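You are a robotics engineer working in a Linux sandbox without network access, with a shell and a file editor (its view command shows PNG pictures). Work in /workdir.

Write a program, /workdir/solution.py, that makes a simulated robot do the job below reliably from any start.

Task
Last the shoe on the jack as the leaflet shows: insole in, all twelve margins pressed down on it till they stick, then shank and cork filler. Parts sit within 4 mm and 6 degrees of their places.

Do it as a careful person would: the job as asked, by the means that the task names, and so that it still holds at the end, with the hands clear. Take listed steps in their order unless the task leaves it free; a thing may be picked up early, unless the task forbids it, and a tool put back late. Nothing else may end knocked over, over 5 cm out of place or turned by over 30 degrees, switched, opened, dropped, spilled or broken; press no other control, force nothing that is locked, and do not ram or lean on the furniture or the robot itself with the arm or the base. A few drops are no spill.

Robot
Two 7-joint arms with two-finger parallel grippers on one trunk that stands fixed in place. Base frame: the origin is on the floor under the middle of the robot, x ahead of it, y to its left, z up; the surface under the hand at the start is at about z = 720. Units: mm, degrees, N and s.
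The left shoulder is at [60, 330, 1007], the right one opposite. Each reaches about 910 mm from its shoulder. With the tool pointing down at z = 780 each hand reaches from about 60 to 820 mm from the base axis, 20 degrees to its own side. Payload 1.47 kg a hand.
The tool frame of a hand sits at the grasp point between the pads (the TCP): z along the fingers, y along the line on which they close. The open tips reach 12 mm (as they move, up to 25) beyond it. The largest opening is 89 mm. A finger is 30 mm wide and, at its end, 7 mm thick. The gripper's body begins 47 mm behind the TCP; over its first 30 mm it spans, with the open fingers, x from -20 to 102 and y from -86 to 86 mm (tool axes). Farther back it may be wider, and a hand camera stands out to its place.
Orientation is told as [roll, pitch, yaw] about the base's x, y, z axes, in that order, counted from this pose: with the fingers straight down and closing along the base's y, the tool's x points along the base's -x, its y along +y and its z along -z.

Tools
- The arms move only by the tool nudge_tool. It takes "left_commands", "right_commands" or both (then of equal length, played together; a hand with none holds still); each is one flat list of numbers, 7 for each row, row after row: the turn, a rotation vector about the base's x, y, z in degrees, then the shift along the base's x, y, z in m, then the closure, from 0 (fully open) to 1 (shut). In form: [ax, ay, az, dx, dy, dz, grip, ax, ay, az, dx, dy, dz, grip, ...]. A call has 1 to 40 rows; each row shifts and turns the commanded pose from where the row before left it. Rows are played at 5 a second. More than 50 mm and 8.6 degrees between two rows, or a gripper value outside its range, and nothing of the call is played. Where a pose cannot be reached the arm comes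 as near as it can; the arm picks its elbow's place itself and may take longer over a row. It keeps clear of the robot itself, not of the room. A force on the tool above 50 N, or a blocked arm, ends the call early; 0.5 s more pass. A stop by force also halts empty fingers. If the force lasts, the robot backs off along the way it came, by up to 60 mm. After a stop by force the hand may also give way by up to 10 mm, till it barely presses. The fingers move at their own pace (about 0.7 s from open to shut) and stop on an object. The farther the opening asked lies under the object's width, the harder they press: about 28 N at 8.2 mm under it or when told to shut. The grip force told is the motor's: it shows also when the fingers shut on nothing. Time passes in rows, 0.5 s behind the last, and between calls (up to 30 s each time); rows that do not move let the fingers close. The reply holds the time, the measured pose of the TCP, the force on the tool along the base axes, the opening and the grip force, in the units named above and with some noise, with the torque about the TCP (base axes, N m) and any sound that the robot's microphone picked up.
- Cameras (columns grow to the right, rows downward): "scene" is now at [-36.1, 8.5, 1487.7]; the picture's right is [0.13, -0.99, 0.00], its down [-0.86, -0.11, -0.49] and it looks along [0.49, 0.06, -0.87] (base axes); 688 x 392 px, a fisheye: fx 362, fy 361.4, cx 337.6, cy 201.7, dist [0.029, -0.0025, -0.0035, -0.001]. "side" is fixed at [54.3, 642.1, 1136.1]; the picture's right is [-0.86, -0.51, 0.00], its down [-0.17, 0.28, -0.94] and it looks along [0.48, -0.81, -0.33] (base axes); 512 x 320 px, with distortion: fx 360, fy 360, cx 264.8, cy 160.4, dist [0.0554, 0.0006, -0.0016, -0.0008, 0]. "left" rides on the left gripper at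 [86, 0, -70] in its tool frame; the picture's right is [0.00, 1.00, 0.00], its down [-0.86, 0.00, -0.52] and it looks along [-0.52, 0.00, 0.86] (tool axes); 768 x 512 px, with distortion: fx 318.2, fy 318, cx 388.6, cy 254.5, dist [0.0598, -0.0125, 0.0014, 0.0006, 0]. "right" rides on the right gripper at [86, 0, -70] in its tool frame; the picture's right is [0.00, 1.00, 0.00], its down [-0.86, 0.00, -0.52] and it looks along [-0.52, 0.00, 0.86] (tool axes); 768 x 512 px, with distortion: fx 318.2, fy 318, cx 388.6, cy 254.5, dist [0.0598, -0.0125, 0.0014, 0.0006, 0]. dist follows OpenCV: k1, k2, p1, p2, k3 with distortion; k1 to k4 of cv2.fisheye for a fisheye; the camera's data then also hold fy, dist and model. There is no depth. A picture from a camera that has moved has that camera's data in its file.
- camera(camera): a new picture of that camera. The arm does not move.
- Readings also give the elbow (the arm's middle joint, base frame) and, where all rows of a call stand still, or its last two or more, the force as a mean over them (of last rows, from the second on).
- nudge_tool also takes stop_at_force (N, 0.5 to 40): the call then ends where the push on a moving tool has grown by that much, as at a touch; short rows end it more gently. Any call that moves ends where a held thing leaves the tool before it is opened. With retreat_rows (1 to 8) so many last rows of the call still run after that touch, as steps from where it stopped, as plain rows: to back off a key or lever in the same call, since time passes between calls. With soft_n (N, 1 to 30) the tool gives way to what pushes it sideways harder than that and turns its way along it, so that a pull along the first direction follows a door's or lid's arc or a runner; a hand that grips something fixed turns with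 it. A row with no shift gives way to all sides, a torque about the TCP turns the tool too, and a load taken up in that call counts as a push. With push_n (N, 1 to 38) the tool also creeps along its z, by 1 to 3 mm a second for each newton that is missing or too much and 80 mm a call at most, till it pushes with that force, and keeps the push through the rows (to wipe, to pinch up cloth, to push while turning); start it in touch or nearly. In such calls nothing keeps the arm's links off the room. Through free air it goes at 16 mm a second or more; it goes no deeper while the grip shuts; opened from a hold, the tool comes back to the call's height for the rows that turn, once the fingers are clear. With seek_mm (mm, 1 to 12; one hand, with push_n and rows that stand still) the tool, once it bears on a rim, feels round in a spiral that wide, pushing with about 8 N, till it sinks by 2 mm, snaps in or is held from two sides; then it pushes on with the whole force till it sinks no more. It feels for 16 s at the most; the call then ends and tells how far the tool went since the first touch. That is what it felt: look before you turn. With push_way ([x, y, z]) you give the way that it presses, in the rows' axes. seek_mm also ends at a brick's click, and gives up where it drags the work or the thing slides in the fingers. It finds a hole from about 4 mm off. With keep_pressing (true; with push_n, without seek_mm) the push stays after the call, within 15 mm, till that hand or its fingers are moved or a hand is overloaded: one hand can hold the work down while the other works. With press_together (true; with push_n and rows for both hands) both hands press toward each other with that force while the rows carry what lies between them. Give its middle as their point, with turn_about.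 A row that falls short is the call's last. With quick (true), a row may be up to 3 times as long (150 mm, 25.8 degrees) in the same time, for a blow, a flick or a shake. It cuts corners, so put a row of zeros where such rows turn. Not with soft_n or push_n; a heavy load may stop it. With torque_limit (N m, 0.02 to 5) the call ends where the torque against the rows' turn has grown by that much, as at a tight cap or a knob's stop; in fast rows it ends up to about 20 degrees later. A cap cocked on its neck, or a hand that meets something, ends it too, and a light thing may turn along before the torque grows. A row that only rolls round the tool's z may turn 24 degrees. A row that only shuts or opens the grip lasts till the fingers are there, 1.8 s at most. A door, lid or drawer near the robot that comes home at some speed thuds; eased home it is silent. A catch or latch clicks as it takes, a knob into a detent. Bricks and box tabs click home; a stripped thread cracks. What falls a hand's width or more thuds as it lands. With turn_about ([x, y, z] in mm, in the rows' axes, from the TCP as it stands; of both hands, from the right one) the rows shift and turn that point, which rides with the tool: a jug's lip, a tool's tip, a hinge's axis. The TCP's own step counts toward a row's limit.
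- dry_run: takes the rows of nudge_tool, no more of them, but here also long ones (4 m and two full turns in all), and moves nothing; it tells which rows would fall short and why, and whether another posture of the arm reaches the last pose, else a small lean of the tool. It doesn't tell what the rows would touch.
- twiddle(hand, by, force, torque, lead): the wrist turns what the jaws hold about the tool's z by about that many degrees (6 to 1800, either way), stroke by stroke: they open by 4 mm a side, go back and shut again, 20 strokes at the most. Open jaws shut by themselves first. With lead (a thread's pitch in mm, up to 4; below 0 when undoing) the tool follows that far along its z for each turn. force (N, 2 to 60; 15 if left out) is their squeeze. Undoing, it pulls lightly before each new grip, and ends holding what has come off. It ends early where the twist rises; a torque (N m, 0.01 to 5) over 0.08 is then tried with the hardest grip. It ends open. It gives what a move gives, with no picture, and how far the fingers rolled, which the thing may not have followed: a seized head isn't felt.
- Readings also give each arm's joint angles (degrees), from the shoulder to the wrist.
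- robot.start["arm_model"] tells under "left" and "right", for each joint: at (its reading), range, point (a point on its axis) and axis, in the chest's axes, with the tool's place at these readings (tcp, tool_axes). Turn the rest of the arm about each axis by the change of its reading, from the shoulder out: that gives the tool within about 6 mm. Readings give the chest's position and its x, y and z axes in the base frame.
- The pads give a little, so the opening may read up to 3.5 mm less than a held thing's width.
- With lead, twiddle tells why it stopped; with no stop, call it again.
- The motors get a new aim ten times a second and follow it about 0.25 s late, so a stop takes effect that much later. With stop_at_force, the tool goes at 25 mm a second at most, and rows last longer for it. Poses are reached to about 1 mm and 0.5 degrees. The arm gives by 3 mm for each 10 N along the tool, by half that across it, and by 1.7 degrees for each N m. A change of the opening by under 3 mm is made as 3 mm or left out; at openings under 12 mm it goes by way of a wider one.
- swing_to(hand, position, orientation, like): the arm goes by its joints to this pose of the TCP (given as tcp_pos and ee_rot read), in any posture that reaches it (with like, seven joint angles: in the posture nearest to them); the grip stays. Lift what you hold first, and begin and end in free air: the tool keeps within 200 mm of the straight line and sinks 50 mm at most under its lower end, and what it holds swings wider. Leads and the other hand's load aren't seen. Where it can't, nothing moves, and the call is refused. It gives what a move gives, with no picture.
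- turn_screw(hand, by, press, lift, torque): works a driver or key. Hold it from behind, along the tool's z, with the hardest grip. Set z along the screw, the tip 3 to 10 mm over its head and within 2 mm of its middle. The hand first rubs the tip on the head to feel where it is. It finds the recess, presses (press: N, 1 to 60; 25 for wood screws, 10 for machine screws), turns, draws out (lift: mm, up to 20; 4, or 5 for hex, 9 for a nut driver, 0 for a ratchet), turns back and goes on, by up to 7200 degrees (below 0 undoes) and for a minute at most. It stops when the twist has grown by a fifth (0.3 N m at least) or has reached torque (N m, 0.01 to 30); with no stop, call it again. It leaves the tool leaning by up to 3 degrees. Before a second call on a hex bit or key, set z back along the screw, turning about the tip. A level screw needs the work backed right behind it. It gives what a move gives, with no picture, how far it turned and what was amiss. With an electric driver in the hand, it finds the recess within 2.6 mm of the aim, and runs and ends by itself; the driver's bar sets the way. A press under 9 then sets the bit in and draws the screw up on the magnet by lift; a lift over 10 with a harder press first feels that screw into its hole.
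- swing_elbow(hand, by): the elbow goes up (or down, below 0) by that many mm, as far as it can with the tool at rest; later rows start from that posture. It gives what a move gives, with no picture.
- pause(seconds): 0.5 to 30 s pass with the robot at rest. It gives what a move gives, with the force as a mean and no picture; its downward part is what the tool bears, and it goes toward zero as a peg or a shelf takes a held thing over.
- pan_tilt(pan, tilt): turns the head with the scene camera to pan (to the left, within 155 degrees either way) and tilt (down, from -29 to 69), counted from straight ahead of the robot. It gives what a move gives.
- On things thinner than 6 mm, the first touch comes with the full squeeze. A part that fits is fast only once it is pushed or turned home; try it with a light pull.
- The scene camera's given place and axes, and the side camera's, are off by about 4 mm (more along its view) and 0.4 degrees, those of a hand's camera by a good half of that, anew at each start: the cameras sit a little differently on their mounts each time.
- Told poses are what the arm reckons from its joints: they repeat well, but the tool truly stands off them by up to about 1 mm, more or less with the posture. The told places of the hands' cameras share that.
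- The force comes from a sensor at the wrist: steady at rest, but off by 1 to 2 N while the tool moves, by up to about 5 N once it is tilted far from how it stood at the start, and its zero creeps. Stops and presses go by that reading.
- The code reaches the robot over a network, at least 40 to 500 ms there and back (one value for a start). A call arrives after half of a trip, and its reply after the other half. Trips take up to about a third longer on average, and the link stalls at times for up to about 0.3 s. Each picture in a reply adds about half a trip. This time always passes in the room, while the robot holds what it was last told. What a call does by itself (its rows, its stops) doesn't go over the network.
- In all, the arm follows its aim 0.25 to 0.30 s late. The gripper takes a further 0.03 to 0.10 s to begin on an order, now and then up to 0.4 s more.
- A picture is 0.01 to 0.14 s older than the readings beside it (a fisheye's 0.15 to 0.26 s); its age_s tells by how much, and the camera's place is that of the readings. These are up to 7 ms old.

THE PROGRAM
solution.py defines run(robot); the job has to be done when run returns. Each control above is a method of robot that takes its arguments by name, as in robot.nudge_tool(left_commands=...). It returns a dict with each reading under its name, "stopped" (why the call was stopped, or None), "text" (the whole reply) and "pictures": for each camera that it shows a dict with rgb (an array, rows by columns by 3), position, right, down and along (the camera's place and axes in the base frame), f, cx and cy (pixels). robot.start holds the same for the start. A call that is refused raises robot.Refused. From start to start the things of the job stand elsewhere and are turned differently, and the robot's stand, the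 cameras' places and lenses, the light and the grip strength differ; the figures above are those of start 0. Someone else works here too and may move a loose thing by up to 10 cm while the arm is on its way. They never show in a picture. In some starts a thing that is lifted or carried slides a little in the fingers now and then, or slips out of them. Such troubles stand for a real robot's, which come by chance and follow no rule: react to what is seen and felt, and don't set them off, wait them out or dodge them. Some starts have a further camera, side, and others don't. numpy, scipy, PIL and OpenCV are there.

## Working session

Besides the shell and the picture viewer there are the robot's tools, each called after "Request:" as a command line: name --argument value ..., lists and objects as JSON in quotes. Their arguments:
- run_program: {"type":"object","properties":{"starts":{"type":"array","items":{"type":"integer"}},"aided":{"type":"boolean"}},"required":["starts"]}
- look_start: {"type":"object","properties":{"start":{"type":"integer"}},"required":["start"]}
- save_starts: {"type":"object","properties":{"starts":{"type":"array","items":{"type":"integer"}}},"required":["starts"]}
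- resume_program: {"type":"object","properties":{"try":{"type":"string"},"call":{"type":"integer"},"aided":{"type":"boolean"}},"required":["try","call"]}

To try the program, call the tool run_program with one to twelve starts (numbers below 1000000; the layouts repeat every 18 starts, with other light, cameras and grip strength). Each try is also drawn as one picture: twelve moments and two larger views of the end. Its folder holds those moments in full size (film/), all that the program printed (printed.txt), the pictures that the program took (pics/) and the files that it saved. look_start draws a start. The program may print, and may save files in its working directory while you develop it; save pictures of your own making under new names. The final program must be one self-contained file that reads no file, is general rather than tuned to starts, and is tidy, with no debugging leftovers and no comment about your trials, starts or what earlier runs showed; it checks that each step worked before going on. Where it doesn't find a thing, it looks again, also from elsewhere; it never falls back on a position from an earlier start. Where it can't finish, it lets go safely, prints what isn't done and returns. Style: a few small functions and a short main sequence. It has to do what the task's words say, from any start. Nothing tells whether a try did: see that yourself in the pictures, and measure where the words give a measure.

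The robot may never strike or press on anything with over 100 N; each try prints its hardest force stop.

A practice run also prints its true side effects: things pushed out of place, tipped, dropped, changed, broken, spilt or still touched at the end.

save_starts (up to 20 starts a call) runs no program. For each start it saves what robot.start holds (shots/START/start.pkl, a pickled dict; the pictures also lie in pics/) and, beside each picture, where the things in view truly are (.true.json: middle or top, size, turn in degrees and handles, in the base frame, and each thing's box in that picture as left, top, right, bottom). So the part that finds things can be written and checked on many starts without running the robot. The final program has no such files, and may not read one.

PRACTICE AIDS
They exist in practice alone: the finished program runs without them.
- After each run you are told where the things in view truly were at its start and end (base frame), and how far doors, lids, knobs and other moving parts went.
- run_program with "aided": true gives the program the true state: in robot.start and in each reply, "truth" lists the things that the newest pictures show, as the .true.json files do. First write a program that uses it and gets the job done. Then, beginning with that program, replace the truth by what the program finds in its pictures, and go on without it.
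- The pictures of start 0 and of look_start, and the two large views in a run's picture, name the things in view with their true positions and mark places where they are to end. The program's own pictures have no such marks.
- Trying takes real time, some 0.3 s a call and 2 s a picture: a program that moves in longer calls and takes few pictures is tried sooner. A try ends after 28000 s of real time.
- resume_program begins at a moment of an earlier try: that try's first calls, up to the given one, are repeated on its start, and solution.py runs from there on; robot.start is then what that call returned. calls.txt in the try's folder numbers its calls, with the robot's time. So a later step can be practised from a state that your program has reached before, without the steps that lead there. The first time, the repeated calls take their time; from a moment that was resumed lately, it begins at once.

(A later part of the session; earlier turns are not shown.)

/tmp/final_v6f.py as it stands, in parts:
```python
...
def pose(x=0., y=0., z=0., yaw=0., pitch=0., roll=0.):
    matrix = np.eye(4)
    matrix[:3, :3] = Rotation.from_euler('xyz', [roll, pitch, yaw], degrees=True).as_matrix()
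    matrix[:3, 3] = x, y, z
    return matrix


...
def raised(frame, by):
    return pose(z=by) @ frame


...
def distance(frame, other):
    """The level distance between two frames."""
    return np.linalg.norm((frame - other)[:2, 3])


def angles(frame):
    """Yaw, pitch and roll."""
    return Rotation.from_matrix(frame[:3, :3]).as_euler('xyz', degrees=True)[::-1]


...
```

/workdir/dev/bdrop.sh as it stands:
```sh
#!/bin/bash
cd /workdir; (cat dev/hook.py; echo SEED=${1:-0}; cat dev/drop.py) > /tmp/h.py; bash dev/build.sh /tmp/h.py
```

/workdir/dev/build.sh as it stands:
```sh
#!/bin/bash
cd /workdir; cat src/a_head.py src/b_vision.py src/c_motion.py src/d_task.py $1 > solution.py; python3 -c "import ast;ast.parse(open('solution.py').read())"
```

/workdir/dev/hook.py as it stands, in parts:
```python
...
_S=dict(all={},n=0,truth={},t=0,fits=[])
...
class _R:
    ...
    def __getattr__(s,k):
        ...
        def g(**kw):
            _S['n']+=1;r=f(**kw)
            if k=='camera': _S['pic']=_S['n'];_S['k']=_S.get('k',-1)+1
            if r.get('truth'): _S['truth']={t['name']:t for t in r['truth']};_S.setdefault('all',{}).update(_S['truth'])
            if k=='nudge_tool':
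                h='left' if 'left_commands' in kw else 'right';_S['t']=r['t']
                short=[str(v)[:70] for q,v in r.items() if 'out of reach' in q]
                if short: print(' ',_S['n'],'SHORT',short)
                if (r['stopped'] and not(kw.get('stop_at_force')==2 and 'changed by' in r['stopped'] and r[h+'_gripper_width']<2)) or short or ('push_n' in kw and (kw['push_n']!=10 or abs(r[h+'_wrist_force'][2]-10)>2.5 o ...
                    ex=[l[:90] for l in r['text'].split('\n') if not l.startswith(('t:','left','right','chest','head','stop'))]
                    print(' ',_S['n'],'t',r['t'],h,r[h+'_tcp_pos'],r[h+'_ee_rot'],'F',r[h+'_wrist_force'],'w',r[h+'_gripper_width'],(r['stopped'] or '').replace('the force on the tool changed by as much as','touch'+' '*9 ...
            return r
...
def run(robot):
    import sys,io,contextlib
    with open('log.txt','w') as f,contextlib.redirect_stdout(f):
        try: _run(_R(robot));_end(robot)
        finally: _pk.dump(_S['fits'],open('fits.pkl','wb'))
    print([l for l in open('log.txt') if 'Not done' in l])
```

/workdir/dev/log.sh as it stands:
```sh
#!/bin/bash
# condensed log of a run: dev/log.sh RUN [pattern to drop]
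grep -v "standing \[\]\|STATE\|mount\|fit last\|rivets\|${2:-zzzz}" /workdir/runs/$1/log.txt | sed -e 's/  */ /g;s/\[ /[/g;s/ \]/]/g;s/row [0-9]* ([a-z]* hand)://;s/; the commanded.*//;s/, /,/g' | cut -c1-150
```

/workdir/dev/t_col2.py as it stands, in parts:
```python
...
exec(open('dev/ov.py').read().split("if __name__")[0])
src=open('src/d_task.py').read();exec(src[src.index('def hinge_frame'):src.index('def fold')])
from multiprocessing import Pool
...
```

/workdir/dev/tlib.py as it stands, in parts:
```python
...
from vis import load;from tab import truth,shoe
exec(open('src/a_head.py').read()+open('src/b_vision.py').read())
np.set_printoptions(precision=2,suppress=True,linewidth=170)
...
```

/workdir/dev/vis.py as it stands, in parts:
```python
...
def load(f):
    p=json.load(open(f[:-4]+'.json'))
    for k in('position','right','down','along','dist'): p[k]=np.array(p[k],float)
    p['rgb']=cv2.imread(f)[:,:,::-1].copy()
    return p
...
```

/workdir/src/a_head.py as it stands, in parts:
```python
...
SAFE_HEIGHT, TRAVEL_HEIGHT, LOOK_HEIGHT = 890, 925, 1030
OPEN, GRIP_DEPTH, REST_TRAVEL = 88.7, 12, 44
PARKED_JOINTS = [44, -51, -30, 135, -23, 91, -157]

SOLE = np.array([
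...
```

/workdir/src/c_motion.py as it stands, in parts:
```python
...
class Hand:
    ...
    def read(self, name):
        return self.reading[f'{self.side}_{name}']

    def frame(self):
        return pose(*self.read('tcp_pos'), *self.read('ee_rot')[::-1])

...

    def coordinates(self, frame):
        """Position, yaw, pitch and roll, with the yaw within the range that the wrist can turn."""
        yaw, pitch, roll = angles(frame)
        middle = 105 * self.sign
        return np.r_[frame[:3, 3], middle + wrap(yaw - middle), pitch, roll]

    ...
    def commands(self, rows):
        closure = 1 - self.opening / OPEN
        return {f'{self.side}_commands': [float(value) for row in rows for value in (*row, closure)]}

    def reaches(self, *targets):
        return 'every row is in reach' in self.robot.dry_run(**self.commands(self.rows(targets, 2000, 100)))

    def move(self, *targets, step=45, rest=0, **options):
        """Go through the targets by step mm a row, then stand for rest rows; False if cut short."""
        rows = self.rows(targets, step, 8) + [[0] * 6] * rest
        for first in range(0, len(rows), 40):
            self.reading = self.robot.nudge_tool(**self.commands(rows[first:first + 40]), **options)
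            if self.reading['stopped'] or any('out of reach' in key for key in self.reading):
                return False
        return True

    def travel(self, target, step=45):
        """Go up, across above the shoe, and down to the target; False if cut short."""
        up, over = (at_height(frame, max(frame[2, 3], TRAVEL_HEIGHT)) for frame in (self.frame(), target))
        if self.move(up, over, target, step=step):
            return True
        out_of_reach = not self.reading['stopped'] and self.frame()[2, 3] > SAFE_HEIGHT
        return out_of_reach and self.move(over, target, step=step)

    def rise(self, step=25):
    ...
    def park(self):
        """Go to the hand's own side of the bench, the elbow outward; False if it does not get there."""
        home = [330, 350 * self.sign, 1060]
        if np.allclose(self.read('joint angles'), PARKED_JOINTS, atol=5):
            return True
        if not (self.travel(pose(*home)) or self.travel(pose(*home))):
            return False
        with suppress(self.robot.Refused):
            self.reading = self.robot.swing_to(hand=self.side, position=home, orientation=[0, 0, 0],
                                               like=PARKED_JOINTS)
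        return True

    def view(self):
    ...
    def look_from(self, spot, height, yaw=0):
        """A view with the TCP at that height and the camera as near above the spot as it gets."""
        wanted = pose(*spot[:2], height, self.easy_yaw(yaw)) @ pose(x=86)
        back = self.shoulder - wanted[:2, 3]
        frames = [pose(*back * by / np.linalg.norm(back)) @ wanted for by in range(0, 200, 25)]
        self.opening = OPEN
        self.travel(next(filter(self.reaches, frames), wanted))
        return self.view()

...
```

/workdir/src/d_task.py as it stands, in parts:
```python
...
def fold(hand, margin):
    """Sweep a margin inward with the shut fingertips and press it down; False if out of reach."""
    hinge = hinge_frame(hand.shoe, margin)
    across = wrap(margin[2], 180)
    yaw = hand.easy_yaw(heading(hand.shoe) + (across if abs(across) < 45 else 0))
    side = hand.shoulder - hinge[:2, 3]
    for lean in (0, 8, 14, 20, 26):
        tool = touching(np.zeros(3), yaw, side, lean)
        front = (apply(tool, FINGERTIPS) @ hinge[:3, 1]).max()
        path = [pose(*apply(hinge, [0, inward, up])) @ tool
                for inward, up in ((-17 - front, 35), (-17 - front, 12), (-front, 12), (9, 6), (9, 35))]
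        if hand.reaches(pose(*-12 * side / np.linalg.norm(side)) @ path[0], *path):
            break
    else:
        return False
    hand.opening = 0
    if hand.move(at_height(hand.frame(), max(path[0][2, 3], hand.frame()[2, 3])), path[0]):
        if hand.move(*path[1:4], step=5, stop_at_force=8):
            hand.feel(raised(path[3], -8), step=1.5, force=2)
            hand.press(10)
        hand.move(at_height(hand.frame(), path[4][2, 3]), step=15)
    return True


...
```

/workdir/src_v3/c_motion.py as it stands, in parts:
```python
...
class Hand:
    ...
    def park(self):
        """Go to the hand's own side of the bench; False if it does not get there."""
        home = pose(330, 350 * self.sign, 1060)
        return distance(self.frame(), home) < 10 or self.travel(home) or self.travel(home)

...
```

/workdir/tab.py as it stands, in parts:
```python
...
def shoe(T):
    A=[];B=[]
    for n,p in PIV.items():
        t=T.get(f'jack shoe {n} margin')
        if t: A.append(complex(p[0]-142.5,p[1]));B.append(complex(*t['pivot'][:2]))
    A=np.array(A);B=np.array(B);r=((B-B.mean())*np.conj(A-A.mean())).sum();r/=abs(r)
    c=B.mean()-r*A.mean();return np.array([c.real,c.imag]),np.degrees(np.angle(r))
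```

```bash
cd /workdir && cp -r src src_v6f && python3 - <<'EOF'
def sub(path, old, new):
    s = open(path).read()
    assert s.count(old) == 1, (path, old, s.count(old))
    open(path, 'w').write(s.replace(old, new))

sub('src/a_head.py', "PARKED_JOINTS = [44, -51, -30, 135, -23, 91, -157]\n",
    "PARKED_JOINTS, STRAIGHT_ELBOW = [44, -51, -30, 135, -23, 91, -157], 26\n")
sub('src/c_motion.py', '''    def coordinates(self, frame):''', '''    def nearer(self, frame, by):
        """The frame, shifted level toward the shoulder."""
        way = self.shoulder - frame[:2, 3]
        return pose(*by * way / np.linalg.norm(way)) @ frame

    def coordinates(self, frame):''')
sub('src/c_motion.py', '''        return 'every row is in reach' in self.robot.dry_run(**self.commands(self.rows(targets, 2000, 100)))
''', '''        """Whether the hand gets through the targets with some reach to spare."""
        rows = self.rows([self.nearer(target, -12) for target in targets], 2000, 100)
        return 'every row is in reach' in self.robot.dry_run(**self.commands(rows))

    def swing(self, target, like):
        """Go by the joints to the target, in the posture nearest to those joint angles."""
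        with suppress(self.robot.Refused):
            self.reading = self.robot.swing_to(hand=self.side, position=target[:3, 3].tolist(),
                                               orientation=angles(target)[::-1].tolist(), like=like)
''')
sub('src/c_motion.py', '''            self.reading = self.robot.nudge_tool(**self.commands(rows[first:first + 40]), **options)
''', '''            self.reading = self.robot.nudge_tool(**self.commands(rows[first:first + 40]), **options)
            joints = self.read('joint angles')
            if joints[3] < STRAIGHT_ELBOW:  # rows can't bend an elbow that has gone past straight
                self.swing(raised(self.nearer(self.frame(), 45), 20), [*joints[:3], 70, *joints[4:]])
                return False
''')
sub('src/c_motion.py', '''        home = [330, 350 * self.sign, 1060]
''', '''        home = pose(330, 350 * self.sign, 1060)
''')
sub('src/c_motion.py', '''        if not (self.travel(pose(*home)) or self.travel(pose(*home))):
            return False
        with suppress(self.robot.Refused):
            self.reading = self.robot.swing_to(hand=self.side, position=home, orientation=[0, 0, 0],
                                               like=PARKED_JOINTS)
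        return True
''', '''        if self.travel(home) or self.travel(home) or self.frame()[2, 3] > SAFE_HEIGHT + 25:
            self.swing(home, PARKED_JOINTS)
        return distance(self.frame(), home) < 30
''')
sub('src/c_motion.py', '''        back = self.shoulder - wanted[:2, 3]
        frames = [pose(*back * by / np.linalg.norm(back)) @ wanted for by in range(0, 200, 25)]
''', '''        frames = [self.nearer(wanted, by) for by in range(0, 200, 20)]
''')
sub('src/d_task.py', "        if hand.reaches(pose(*-12 * side / np.linalg.norm(side)) @ path[0], *path):",
    "        if hand.reaches(*path):")
EOF
python3 - <<'EOF'
import pickle,glob,json,numpy as np
print({(tuple(np.round(pickle.load(open(f,'rb'))['chest position'])), ) for f in glob.glob('/workdir/shots/*/start.pkl')})
print(sorted(round(pickle.load(open(f,'rb'))[s+'_joint angles'][3]) for f in glob.glob('/workdir/shots/*/start.pkl') for s in ('left','right')))
# stretch of all look poses in recent runs
out={}
for d in glob.glob('/workdir/runs/04[0128]_*')+glob.glob('/workdir/runs/03[349]_*'):
    lay=int(d.split('start')[1])%18
    for f in glob.glob(d+'/pics/*.json'):
        side=f[:-5].split('_')[-1]
        if side not in('left','right') or '000_' in f: continue
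        j=json.load(open(f)); p=np.array(j['position']); r,dn,al=(np.array(j[k]) for k in('right','down','along'))
        tx=-0.857*dn-0.515*al; tz=-0.515*dn+0.857*al
        tcp=p-86*tx+70*tz
        v=np.array([60,330 if side=='left' else -330,1007])-(tcp-246.7*tz)
        h=v@tz; s=np.hypot(np.linalg.norm(v-h*tz)-76,h)
        if s>630: out.setdefault(lay,[]).append(int(s))
for k in sorted(out): print(k,sorted(out[k]))
EOF
```

```text
{((np.float64(0.0), np.float64(0.0), np.float64(1007.0)),)}
[85, 87, 93, 98, 101, 103, 104, 104, 108, 109, 110, 111, 111, 111, 111, 112, 112, 112, 112, 112, 112, 112, 113, 113, 114, 114, 114, 114, 115, 115, 115, 115, 116, 116, 116, 117, 117, 117, 117, 117, 117, 118, 118, 119, 119, 119, 119, 119, 119, 119, 120, 120, 120, 120, 120, 121, 121, 121, 121, 122, 122, 123, 123, 123, 124, 124, 124, 124, 125, 126, 126, 126, 127, 127, 128, 129]
4 [647, 648, 648, 648, 648, 648]
7 [630, 632, 632, 633, 633, 634, 634, 634, 635, 636, 637, 638, 640, 640, 640, 641, 641, 641, 642, 643, 643, 643, 643, 644, 644, 645, 647, 648, 648, 648, 649, 649]
9 [630, 631, 648, 648, 648, 648]
12 [631, 634, 639, 646, 647, 648]
```

```bash
cd /workdir && python3 - <<'EOF'
def sub(path, old, new):
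    s = open(path).read()
    assert s.count(old) == 1, (path, old, s.count(old))
    open(path, 'w').write(s.replace(old, new))
sub('src/c_motion.py', '''    def travel(self, target, step=45):''', '''    def is_free(self):
        """Whether the last move met nothing and ended higher than the shoe."""
        return not self.reading['stopped'] and self.frame()[2, 3] > SAFE_HEIGHT

    def travel(self, target, step=45):''')
sub('src/c_motion.py', '''        if self.move(up, over, target, step=step):
            return True
        out_of_reach = not self.reading['stopped'] and self.frame()[2, 3] > SAFE_HEIGHT
        return out_of_reach and self.move(over, target, step=step)
''', '''        return self.move(up, over, target, step=step) or self.is_free() and self.move(over, target, step=step)
''')
sub('src/c_motion.py', '''        if self.travel(home) or self.travel(home) or self.frame()[2, 3] > SAFE_HEIGHT + 25:
''', '''        if self.travel(home) or self.travel(home) or self.is_free():
''')
# hook: log swings and the smallest elbow angle
sub('dev/hook.py', "            if k=='nudge_tool':\n", "            if k=='swing_to' and kw['like']!=PARKED_JOINTS: print(' ',_S['n'],'UNBEND',kw['hand'],r[kw['hand']+'_tcp_pos'],r[kw['hand']+'_joint angles'],r['stopped'])\n            if k=='nudge_tool': _S['j4']=min(_S.get('j4',999),r['left_joint angles'][3],r['right_joint angles'][3]);_S['j7']=max(_S.get('j7',0),abs(r['left_joint angles'][6]),abs(r['right_joint angles'][6]))\n            if k=='nudge_tool':\n")
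sub('dev/hook.py', "    print([l for l in open('log.txt') if 'Not done' in l])", "    print([l[:120] for l in open('log.txt') if 'Not done' in l or 'UNBEND' in l or 'SHORT' in l],'j4',_S.get('j4'),'j7',_S.get('j7'))")
EOF
bash dev/build.sh dev/hook.py
```

```text
(no output)
```

Request:
resume_program --try "049_start60019" --call 48 --aided true

```text
start 60019: the program ran to its end; ended at 450 s after 260 calls; force stops 0; side effects: none; picture: runs/051_start60019/film.png
truly, at the start (base frame, mm): riveted insole board middle [731.0, 107.0, 754.0], turned -30.0 degrees; wooden shank middle [475.0, -101.0, 752.0], turned -16.0 degrees; cork filler middle [616.0, -143.0, 752.0], turned -16.0 degrees; jack shoe heel back margin middle [524.0, 77.0, 847.0], turned to 102.0 degrees (shut 0.0, open 102.0); jack shoe inner heel corner margin middle [558.0, 86.0, 847.0], turned to 102.0 degrees (shut 0.0, open 102.0); jack shoe outer heel corner margin middle [515.0, 43.0, 847.0], turned to 102.0 degrees (shut 0.0, open 102.0); jack shoe inner quarter margin middle [593.0, 57.0, 847.0], turned to 102.0 degrees (shut 0.0, open 102.0); jack shoe outer quarter margin middle [543.0, 7.0, 846.0], turned to 102.0 degrees (shut 0.0, open 102.0); jack shoe inner waist margin middle [637.0, 10.0, 848.0], turned to 102.0 degrees (shut 0.0, open 102.0); jack shoe outer waist margin middle [585.0, -41.0, 847.0], turned to 102.0 degrees (shut 0.0, open 102.0); jack shoe outer ball margin middle [629.0, -98.0, 848.0], turned to 102.0 degrees (shut 0.0, open 102.0); jack shoe outer toe margin middle [684.0, -130.0, 847.0], turned to 102.0 degrees (shut 0.0, open 102.0); jack shoe inner ball margin middle [696.0, -29.0, 849.0], turned to 102.0 degrees (shut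 0.0, open 102.0); filler rest middle [552.0, -124.0, 735.0], turned -16.0 degrees; jack shoe toe tip margin middle [732.0, -128.0, 846.0], turned to 102.0 degrees (shut 0.0, open 102.0)
truly, at the end (base frame, mm): riveted insole board middle [627.0, -27.0, 838.0], turned -46.0 degrees; wooden shank middle [599.0, -3.0, 839.0], turned -46.0 degrees; cork filler middle [678.0, -77.0, 839.0], turned -46.0 degrees; jack shoe heel back margin middle [534.0, 67.0, 839.0], turned to 0.5 degrees (shut 0.0, open 102.0); jack shoe inner heel corner margin middle [554.0, 72.0, 839.0], turned to 0.5 degrees (shut 0.0, open 102.0); jack shoe outer heel corner margin middle [528.0, 46.0, 839.0], turned to 0.5 degrees (shut 0.0, open 102.0); filler rest middle [536.0, -139.0, 735.0], turned -15.0 degrees
truly, parts that move: jack shoe heel back margin turns from 0 (shut) to 102 (open) degrees: 102 at the start, -0 to 102 on the way, 0.5 at the end; jack shoe inner heel corner margin turns from 0 (shut) to 102 (open) degrees: 102 at the start, -0 to 103.1 on the way, 0.5 at the end; jack shoe outer heel corner margin turns from 0 (shut) to 102 (open) degrees: 102 at the start, -0 to 102.8 on the way, 0.5 at the end; jack shoe inner quarter margin turns from 0 (shut) to 102 (open) degrees: 102 at the start, -0 to 102 on the way, 0.5 at the end; jack shoe outer quarter margin turns from 0 (shut) to 102 (open) degrees: 102 at the start, -0 to 102 on the way, 0.5 at the end; jack shoe inner waist margin turns from 0 (shut) to 102 (open) degrees: 102 at the start, -0 to 102 on the way, 0.5 at the end; jack shoe outer waist margin turns from 0 (shut) to 102 (open) degrees: 102 at the start, -0 to 102 on the way, 0.5 at the end; jack shoe outer ball margin turns from 0 (shut) to 102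 (open) degrees: 102 at the start, -0 to 102 on the way, 0.5 at the end
["  1 SHORT ['row 2 (row 2: joint 4 at its end (1 is at the shoulder); short by 23.0']\n", '  2 UNBEND left [666.5, 130.6, 948.7] [43.8, 41.4, -40.9, 70.0, 26.4, 77.7, -30.2] None\n'] j4 -4.1 j7 175.7
```

```bash
cd /workdir && bash dev/log.sh 051_start60019
```

```text
 1 SHORT ['row 2 (row 2: joint 4 at its end (1 is at the shoulder); short by 23.0']
 1 t 52.9 left [709.3,116.7,928.2] [0.2,-0.1,145.3] F [0.2,0.2,0.1] w 88.7 
 2 UNBEND left [666.5,130.6,948.7] [43.8,41.4,-40.9,70.0,26.4,77.7,-30.2] None
48 recognise insole up [731. 107.8 753.2 -30.3 0.1 -0.2] shares 0.92 0.45 2 true [731.0,107.0,754.0] yaw -30.0 tilt 0
50 plan left -110 0 shift None at [-22.7 168.2 14.9] clear 30.9 
53 fit insole [731.6 107. 752.8 -30.3 -0. 0.3] share 0.90 true [731.0,107.0,754.0] yaw -30.0 tilt 0
53 refit insole [0.9 -0.3 -0.4 -0.1 -0.1 0.5]
58 fit insole [731.3 106.4 770.4 -30.4 -0.2 0.5] share 0.68 true [730.0,107.0,771.0] yaw -30.0 tilt 0
58 refit insole [1.1 -0.4 0.2 -0.1 -0.2 0.3]
60 fit insole [731.3 107.2 915.7 -30.4 -0.5 -0.3] share 0.75 true [731.0,106.0,916.0] yaw -30.0 tilt 0
60 refit insole [-1.5 -0. 1. 0.2 -0.2 -0.8]
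60 took insole w 60.5 [109.3 3. -9.5 1.6 -0.4 -0.2]
63 fit insole [628.4 -26.6 923.6 -45.1 0.1 0.2] share 0.76 true [628.0,-27.0,924.0] yaw -45.0 tilt 1
63 refit insole [0.1 0.3 -0.9 0. 0.1 0.1]
65 fit insole [627.9 -27.8 864.6 -45.5 0.2 0.5] share 0.78 true [628.0,-29.0,865.0] yaw -46.0 tilt 1
65 refit insole [-0.4 -0.6 -0.1 -0.1 0. 0.5]
 66 t 135.7 left [551.8,50.0,875.8] [0.1,0.6,-47.1] F [-0.1,0.1,0.8] w 60.5  touch 
68 put insole True place [628.2 -27.4 837.4 -45.2 -0. 0.]
71 fit insole [627.6 -26.8 834.6 -45.5 -0.8 1.4] share 0.72 true [627.0,-27.0,838.0] yaw -46.0 tilt 0
71 refit insole [-0.8 -0. -2.8 -0.3 -0.8 1.4]
71 settle insole True
 79 t 160.4 right [731.3,-123.3,865.0] [7.4,-3.7,-45.0] F [-3.8,-0.9,9.7] w 0.0 
 103 t 196.0 right [698.2,-41.7,865.0] [7.2,-3.8,-34.3] F [-3.9,-2.3,10.5] w 0.0 
161 fit insole [627.4 -26.7 837.4 -45.3 0. 0.] share 0.83 true [627.0,-27.0,838.0] yaw -46.0 tilt 0
170 recognise shank up [472.2 -101.4 752.5 -16.2 1.4 -1.2] shares 0.95 0.00 1 true [475.0,-101.0,752.0] yaw -16.0 tilt 0
171 plan right 0 0 shift None at [-56.7 -162.8 29.] clear 69.4 
174 fit shank [474.6 -101.5 753. -16.2 0.8 -1.3] share 0.96 true [475.0,-101.0,752.0] yaw -16.0 tilt 0
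174 refit shank [2.4 0.6 0.6 -0. -0.6 -0.]
 176 t 311.6 right [475.0,-101.2,767.5] [0.2,-0.1,-16.2] F [0.4,0.4,0.5] w 22.3  touch 
180 fit shank [474.9 -101.3 773.8 -16.2 0.5 -1.1] share 0.78 true [475.0,-101.0,773.0] yaw -16.0 tilt 0
180 refit shank [0.2 0.4 0.1 0. -0.2 0.2]
182 fit shank [475. -101.1 910.2 -16.2 0.4 -1.6] share 0.92 true [475.0,-101.0,910.0] yaw -16.0 tilt 0
182 refit shank [0.4 0.7 0.2 -0. -0.4 -0.1]
182 took shank w 16.1 [0.4 0.6 -14.2 0. 0.3 -1.4]
185 fit shank [599.7 -2. 890.7 -45.3 0. 0.] share 0.83 true [599.0,-2.0,890.0] yaw -45.0 tilt 2
185 refit shank [0.2 -0.7 -1. 0.1 -0.1 -0.3]
187 fit shank [599. -2. 858.6 -45.2 0.7 -0.] share 0.85 true [599.0,-2.0,857.0] yaw -45.0 tilt 2
187 refit shank [-0.8 0.3 1.3 0.1 0.6 -0.]
 188 t 331.2 right [598.9,-2.2,864.7] [1.5,-0.4,-45.4] F [0.0,0.2,0.7] w 15.5  touch 
190 put shank True place [599.4 -2.3 841.4 -45.3 0. 0.]
 193 t 341.7 right [600.4,-1.5,865.4] [0.1,0.0,-45.3] F [0.4,0.3,0.9] w 0.0  touch 
 194 t 344.3 right [600.8,-1.4,865.3] [0.2,0.0,-45.4] F [-1.2,-0.3,5.0] w 0.0 
195 rub [599.4 -2.3 866.4 -45.4 0. 0.] 4 None
198 fit shank [599.6 -2.6 840.1 -45.9 0.3 -0.] share 0.97 true [599.0,-3.0,839.0] yaw -46.0 tilt 0
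198 refit shank [0.3 -0.1 -1.3 -0.6 0.3 -0.]
198 settle shank True
207 recognise cork filler up [612.5 -143. 753.9 -15.6 1.4 -1.7] shares 0.94 0.80 2 true [616.0,-143.0,752.0] yaw -16.0 tilt 0
208 plan right -7 0 shift [0. -25.] at [71.7 -92.6 29.5] clear -13.4 
 212 t 373.7 right [548.3,-125.3,766.5] [0.1,0.2,-15.5] F [0.3,0.5,0.4] w 0.0  touch 
 213 t 376.4 right [548.4,-125.3,766.4] [0.1,0.1,-15.6] F [-3.7,-0.9,9.0] w 0.0 
 214 t 379.2 right [534.4,-140.9,766.4] [0.6,-0.2,-15.6] F [4.1,2.5,8.0] w 0.0 
215 rub [547.9 -125. 765. -15.6 0. 0.] 8 [-17.7 -17.6 -0. 0. 0. 0.]
221 recognise cork filler up [597.9 -157.5 752.4 -14.7 0.9 -2.2] shares 1.00 0.77 2 true [601.0,-158.0,752.0] yaw -15.0 tilt 0
222 plan right -7 0 shift None at [71.7 -113.1 30.5] clear 7.7 
225 fit cork filler [601.7 -157.8 752.4 -15.1 1. 1.1] share 0.97 true [601.0,-158.0,752.0] yaw -15.0 tilt 0
225 refit cork filler [3.7 0.6 0.1 -0.5 0.1 3.3]
230 fit cork filler [602.2 -157.8 770.8 -15.1 0.8 -0.5] share 0.88 true [601.0,-157.0,770.0] yaw -15.0 tilt 0
230 refit cork filler [1.6 -0.2 0.6 0. -0.4 -1.6]
232 fit cork filler [601. -158.6 912.4 -14.8 -0.7 0.4] share 0.95 true [601.0,-158.0,912.0] yaw -15.0 tilt 0
232 refit cork filler [-2. -0.3 0.3 0.3 -1.6 1.]
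232 took cork filler w 47.1 [5.6 -0.5 -12.1 -2.3 -0.7 0.2]
235 fit cork filler [678.1 -76.3 891.1 -45.1 0.6 -0.2] share 0.89 true [677.0,-76.0,891.0] yaw -45.0 tilt 1
235 refit cork filler [0.3 0.5 -0.4 -0.1 0.2 -0.3]
237 fit cork filler [677.9 -77.4 857.3 -45. 0.1 0.5] share 0.96 true [678.0,-77.0,857.0] yaw -45.0 tilt 1
237 refit cork filler [-0.2 -0.6 0.2 0.1 -0.1 0.4]
 238 t 413.6 right [674.8,-72.7,863.4] [-0.1,0.3,-42.1] F [1.3,0.9,1.3] w 47.1  touch 
240 put cork filler True place [678.3 -77.2 841.4 -44.9 0. 0.]
 243 t 424.1 right [679.1,-77.5,865.3] [0.1,0.0,-42.1] F [0.4,0.3,0.9] w 0.0  touch 
 244 t 426.8 right [679.0,-77.5,865.3] [0.2,0.0,-42.1] F [-0.4,0.2,3.5] w 0.0 
245 rub [678.3 -77.2 866.4 -42.1 0. 0.] 4 None
248 fit cork filler [676.5 -76.9 839.9 -45.9 -0.1 2.3] share 0.99 true [677.0,-77.0,839.0] yaw -46.0 tilt 0
248 refit cork filler [-1.4 -1.1 -1.5 -1. -0.1 2.3]
 251 t 437.1 right [676.1,-76.5,865.3] [-0.1,0.0,-42.1] F [0.5,0.0,0.8] w 0.0  touch 
 252 t 439.8 right [676.1,-76.6,865.3] [-0.1,0.0,-42.1] F [0.6,0.2,1.3] w 0.0 
 253 t 441.4 right [677.7,-76.4,865.2] [-0.1,0.0,-41.3] F [-0.9,0.1,3.4] w 0.0 
254 rub [676.5 -76.9 864.9 -42.1 0. 0.] 2.5 [2.1 -0.3 -0. 1. 0. 0.]
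257 fit cork filler [677.7 -76.6 839.9 -45.6 -0.1 1.6] share 0.99 true [678.0,-77.0,839.0] yaw -46.0 tilt 0
257 refit cork filler [-0.8 0. -1.5 -0.7 -0.1 1.6]
257 settle cork filler True
END t448 r(0.1,-0.4 z838 y-1 t0) w(0.3,-0.8 z839 y-1 t0) c(-1.3,0.6 z839 y-1 t0) up []
```

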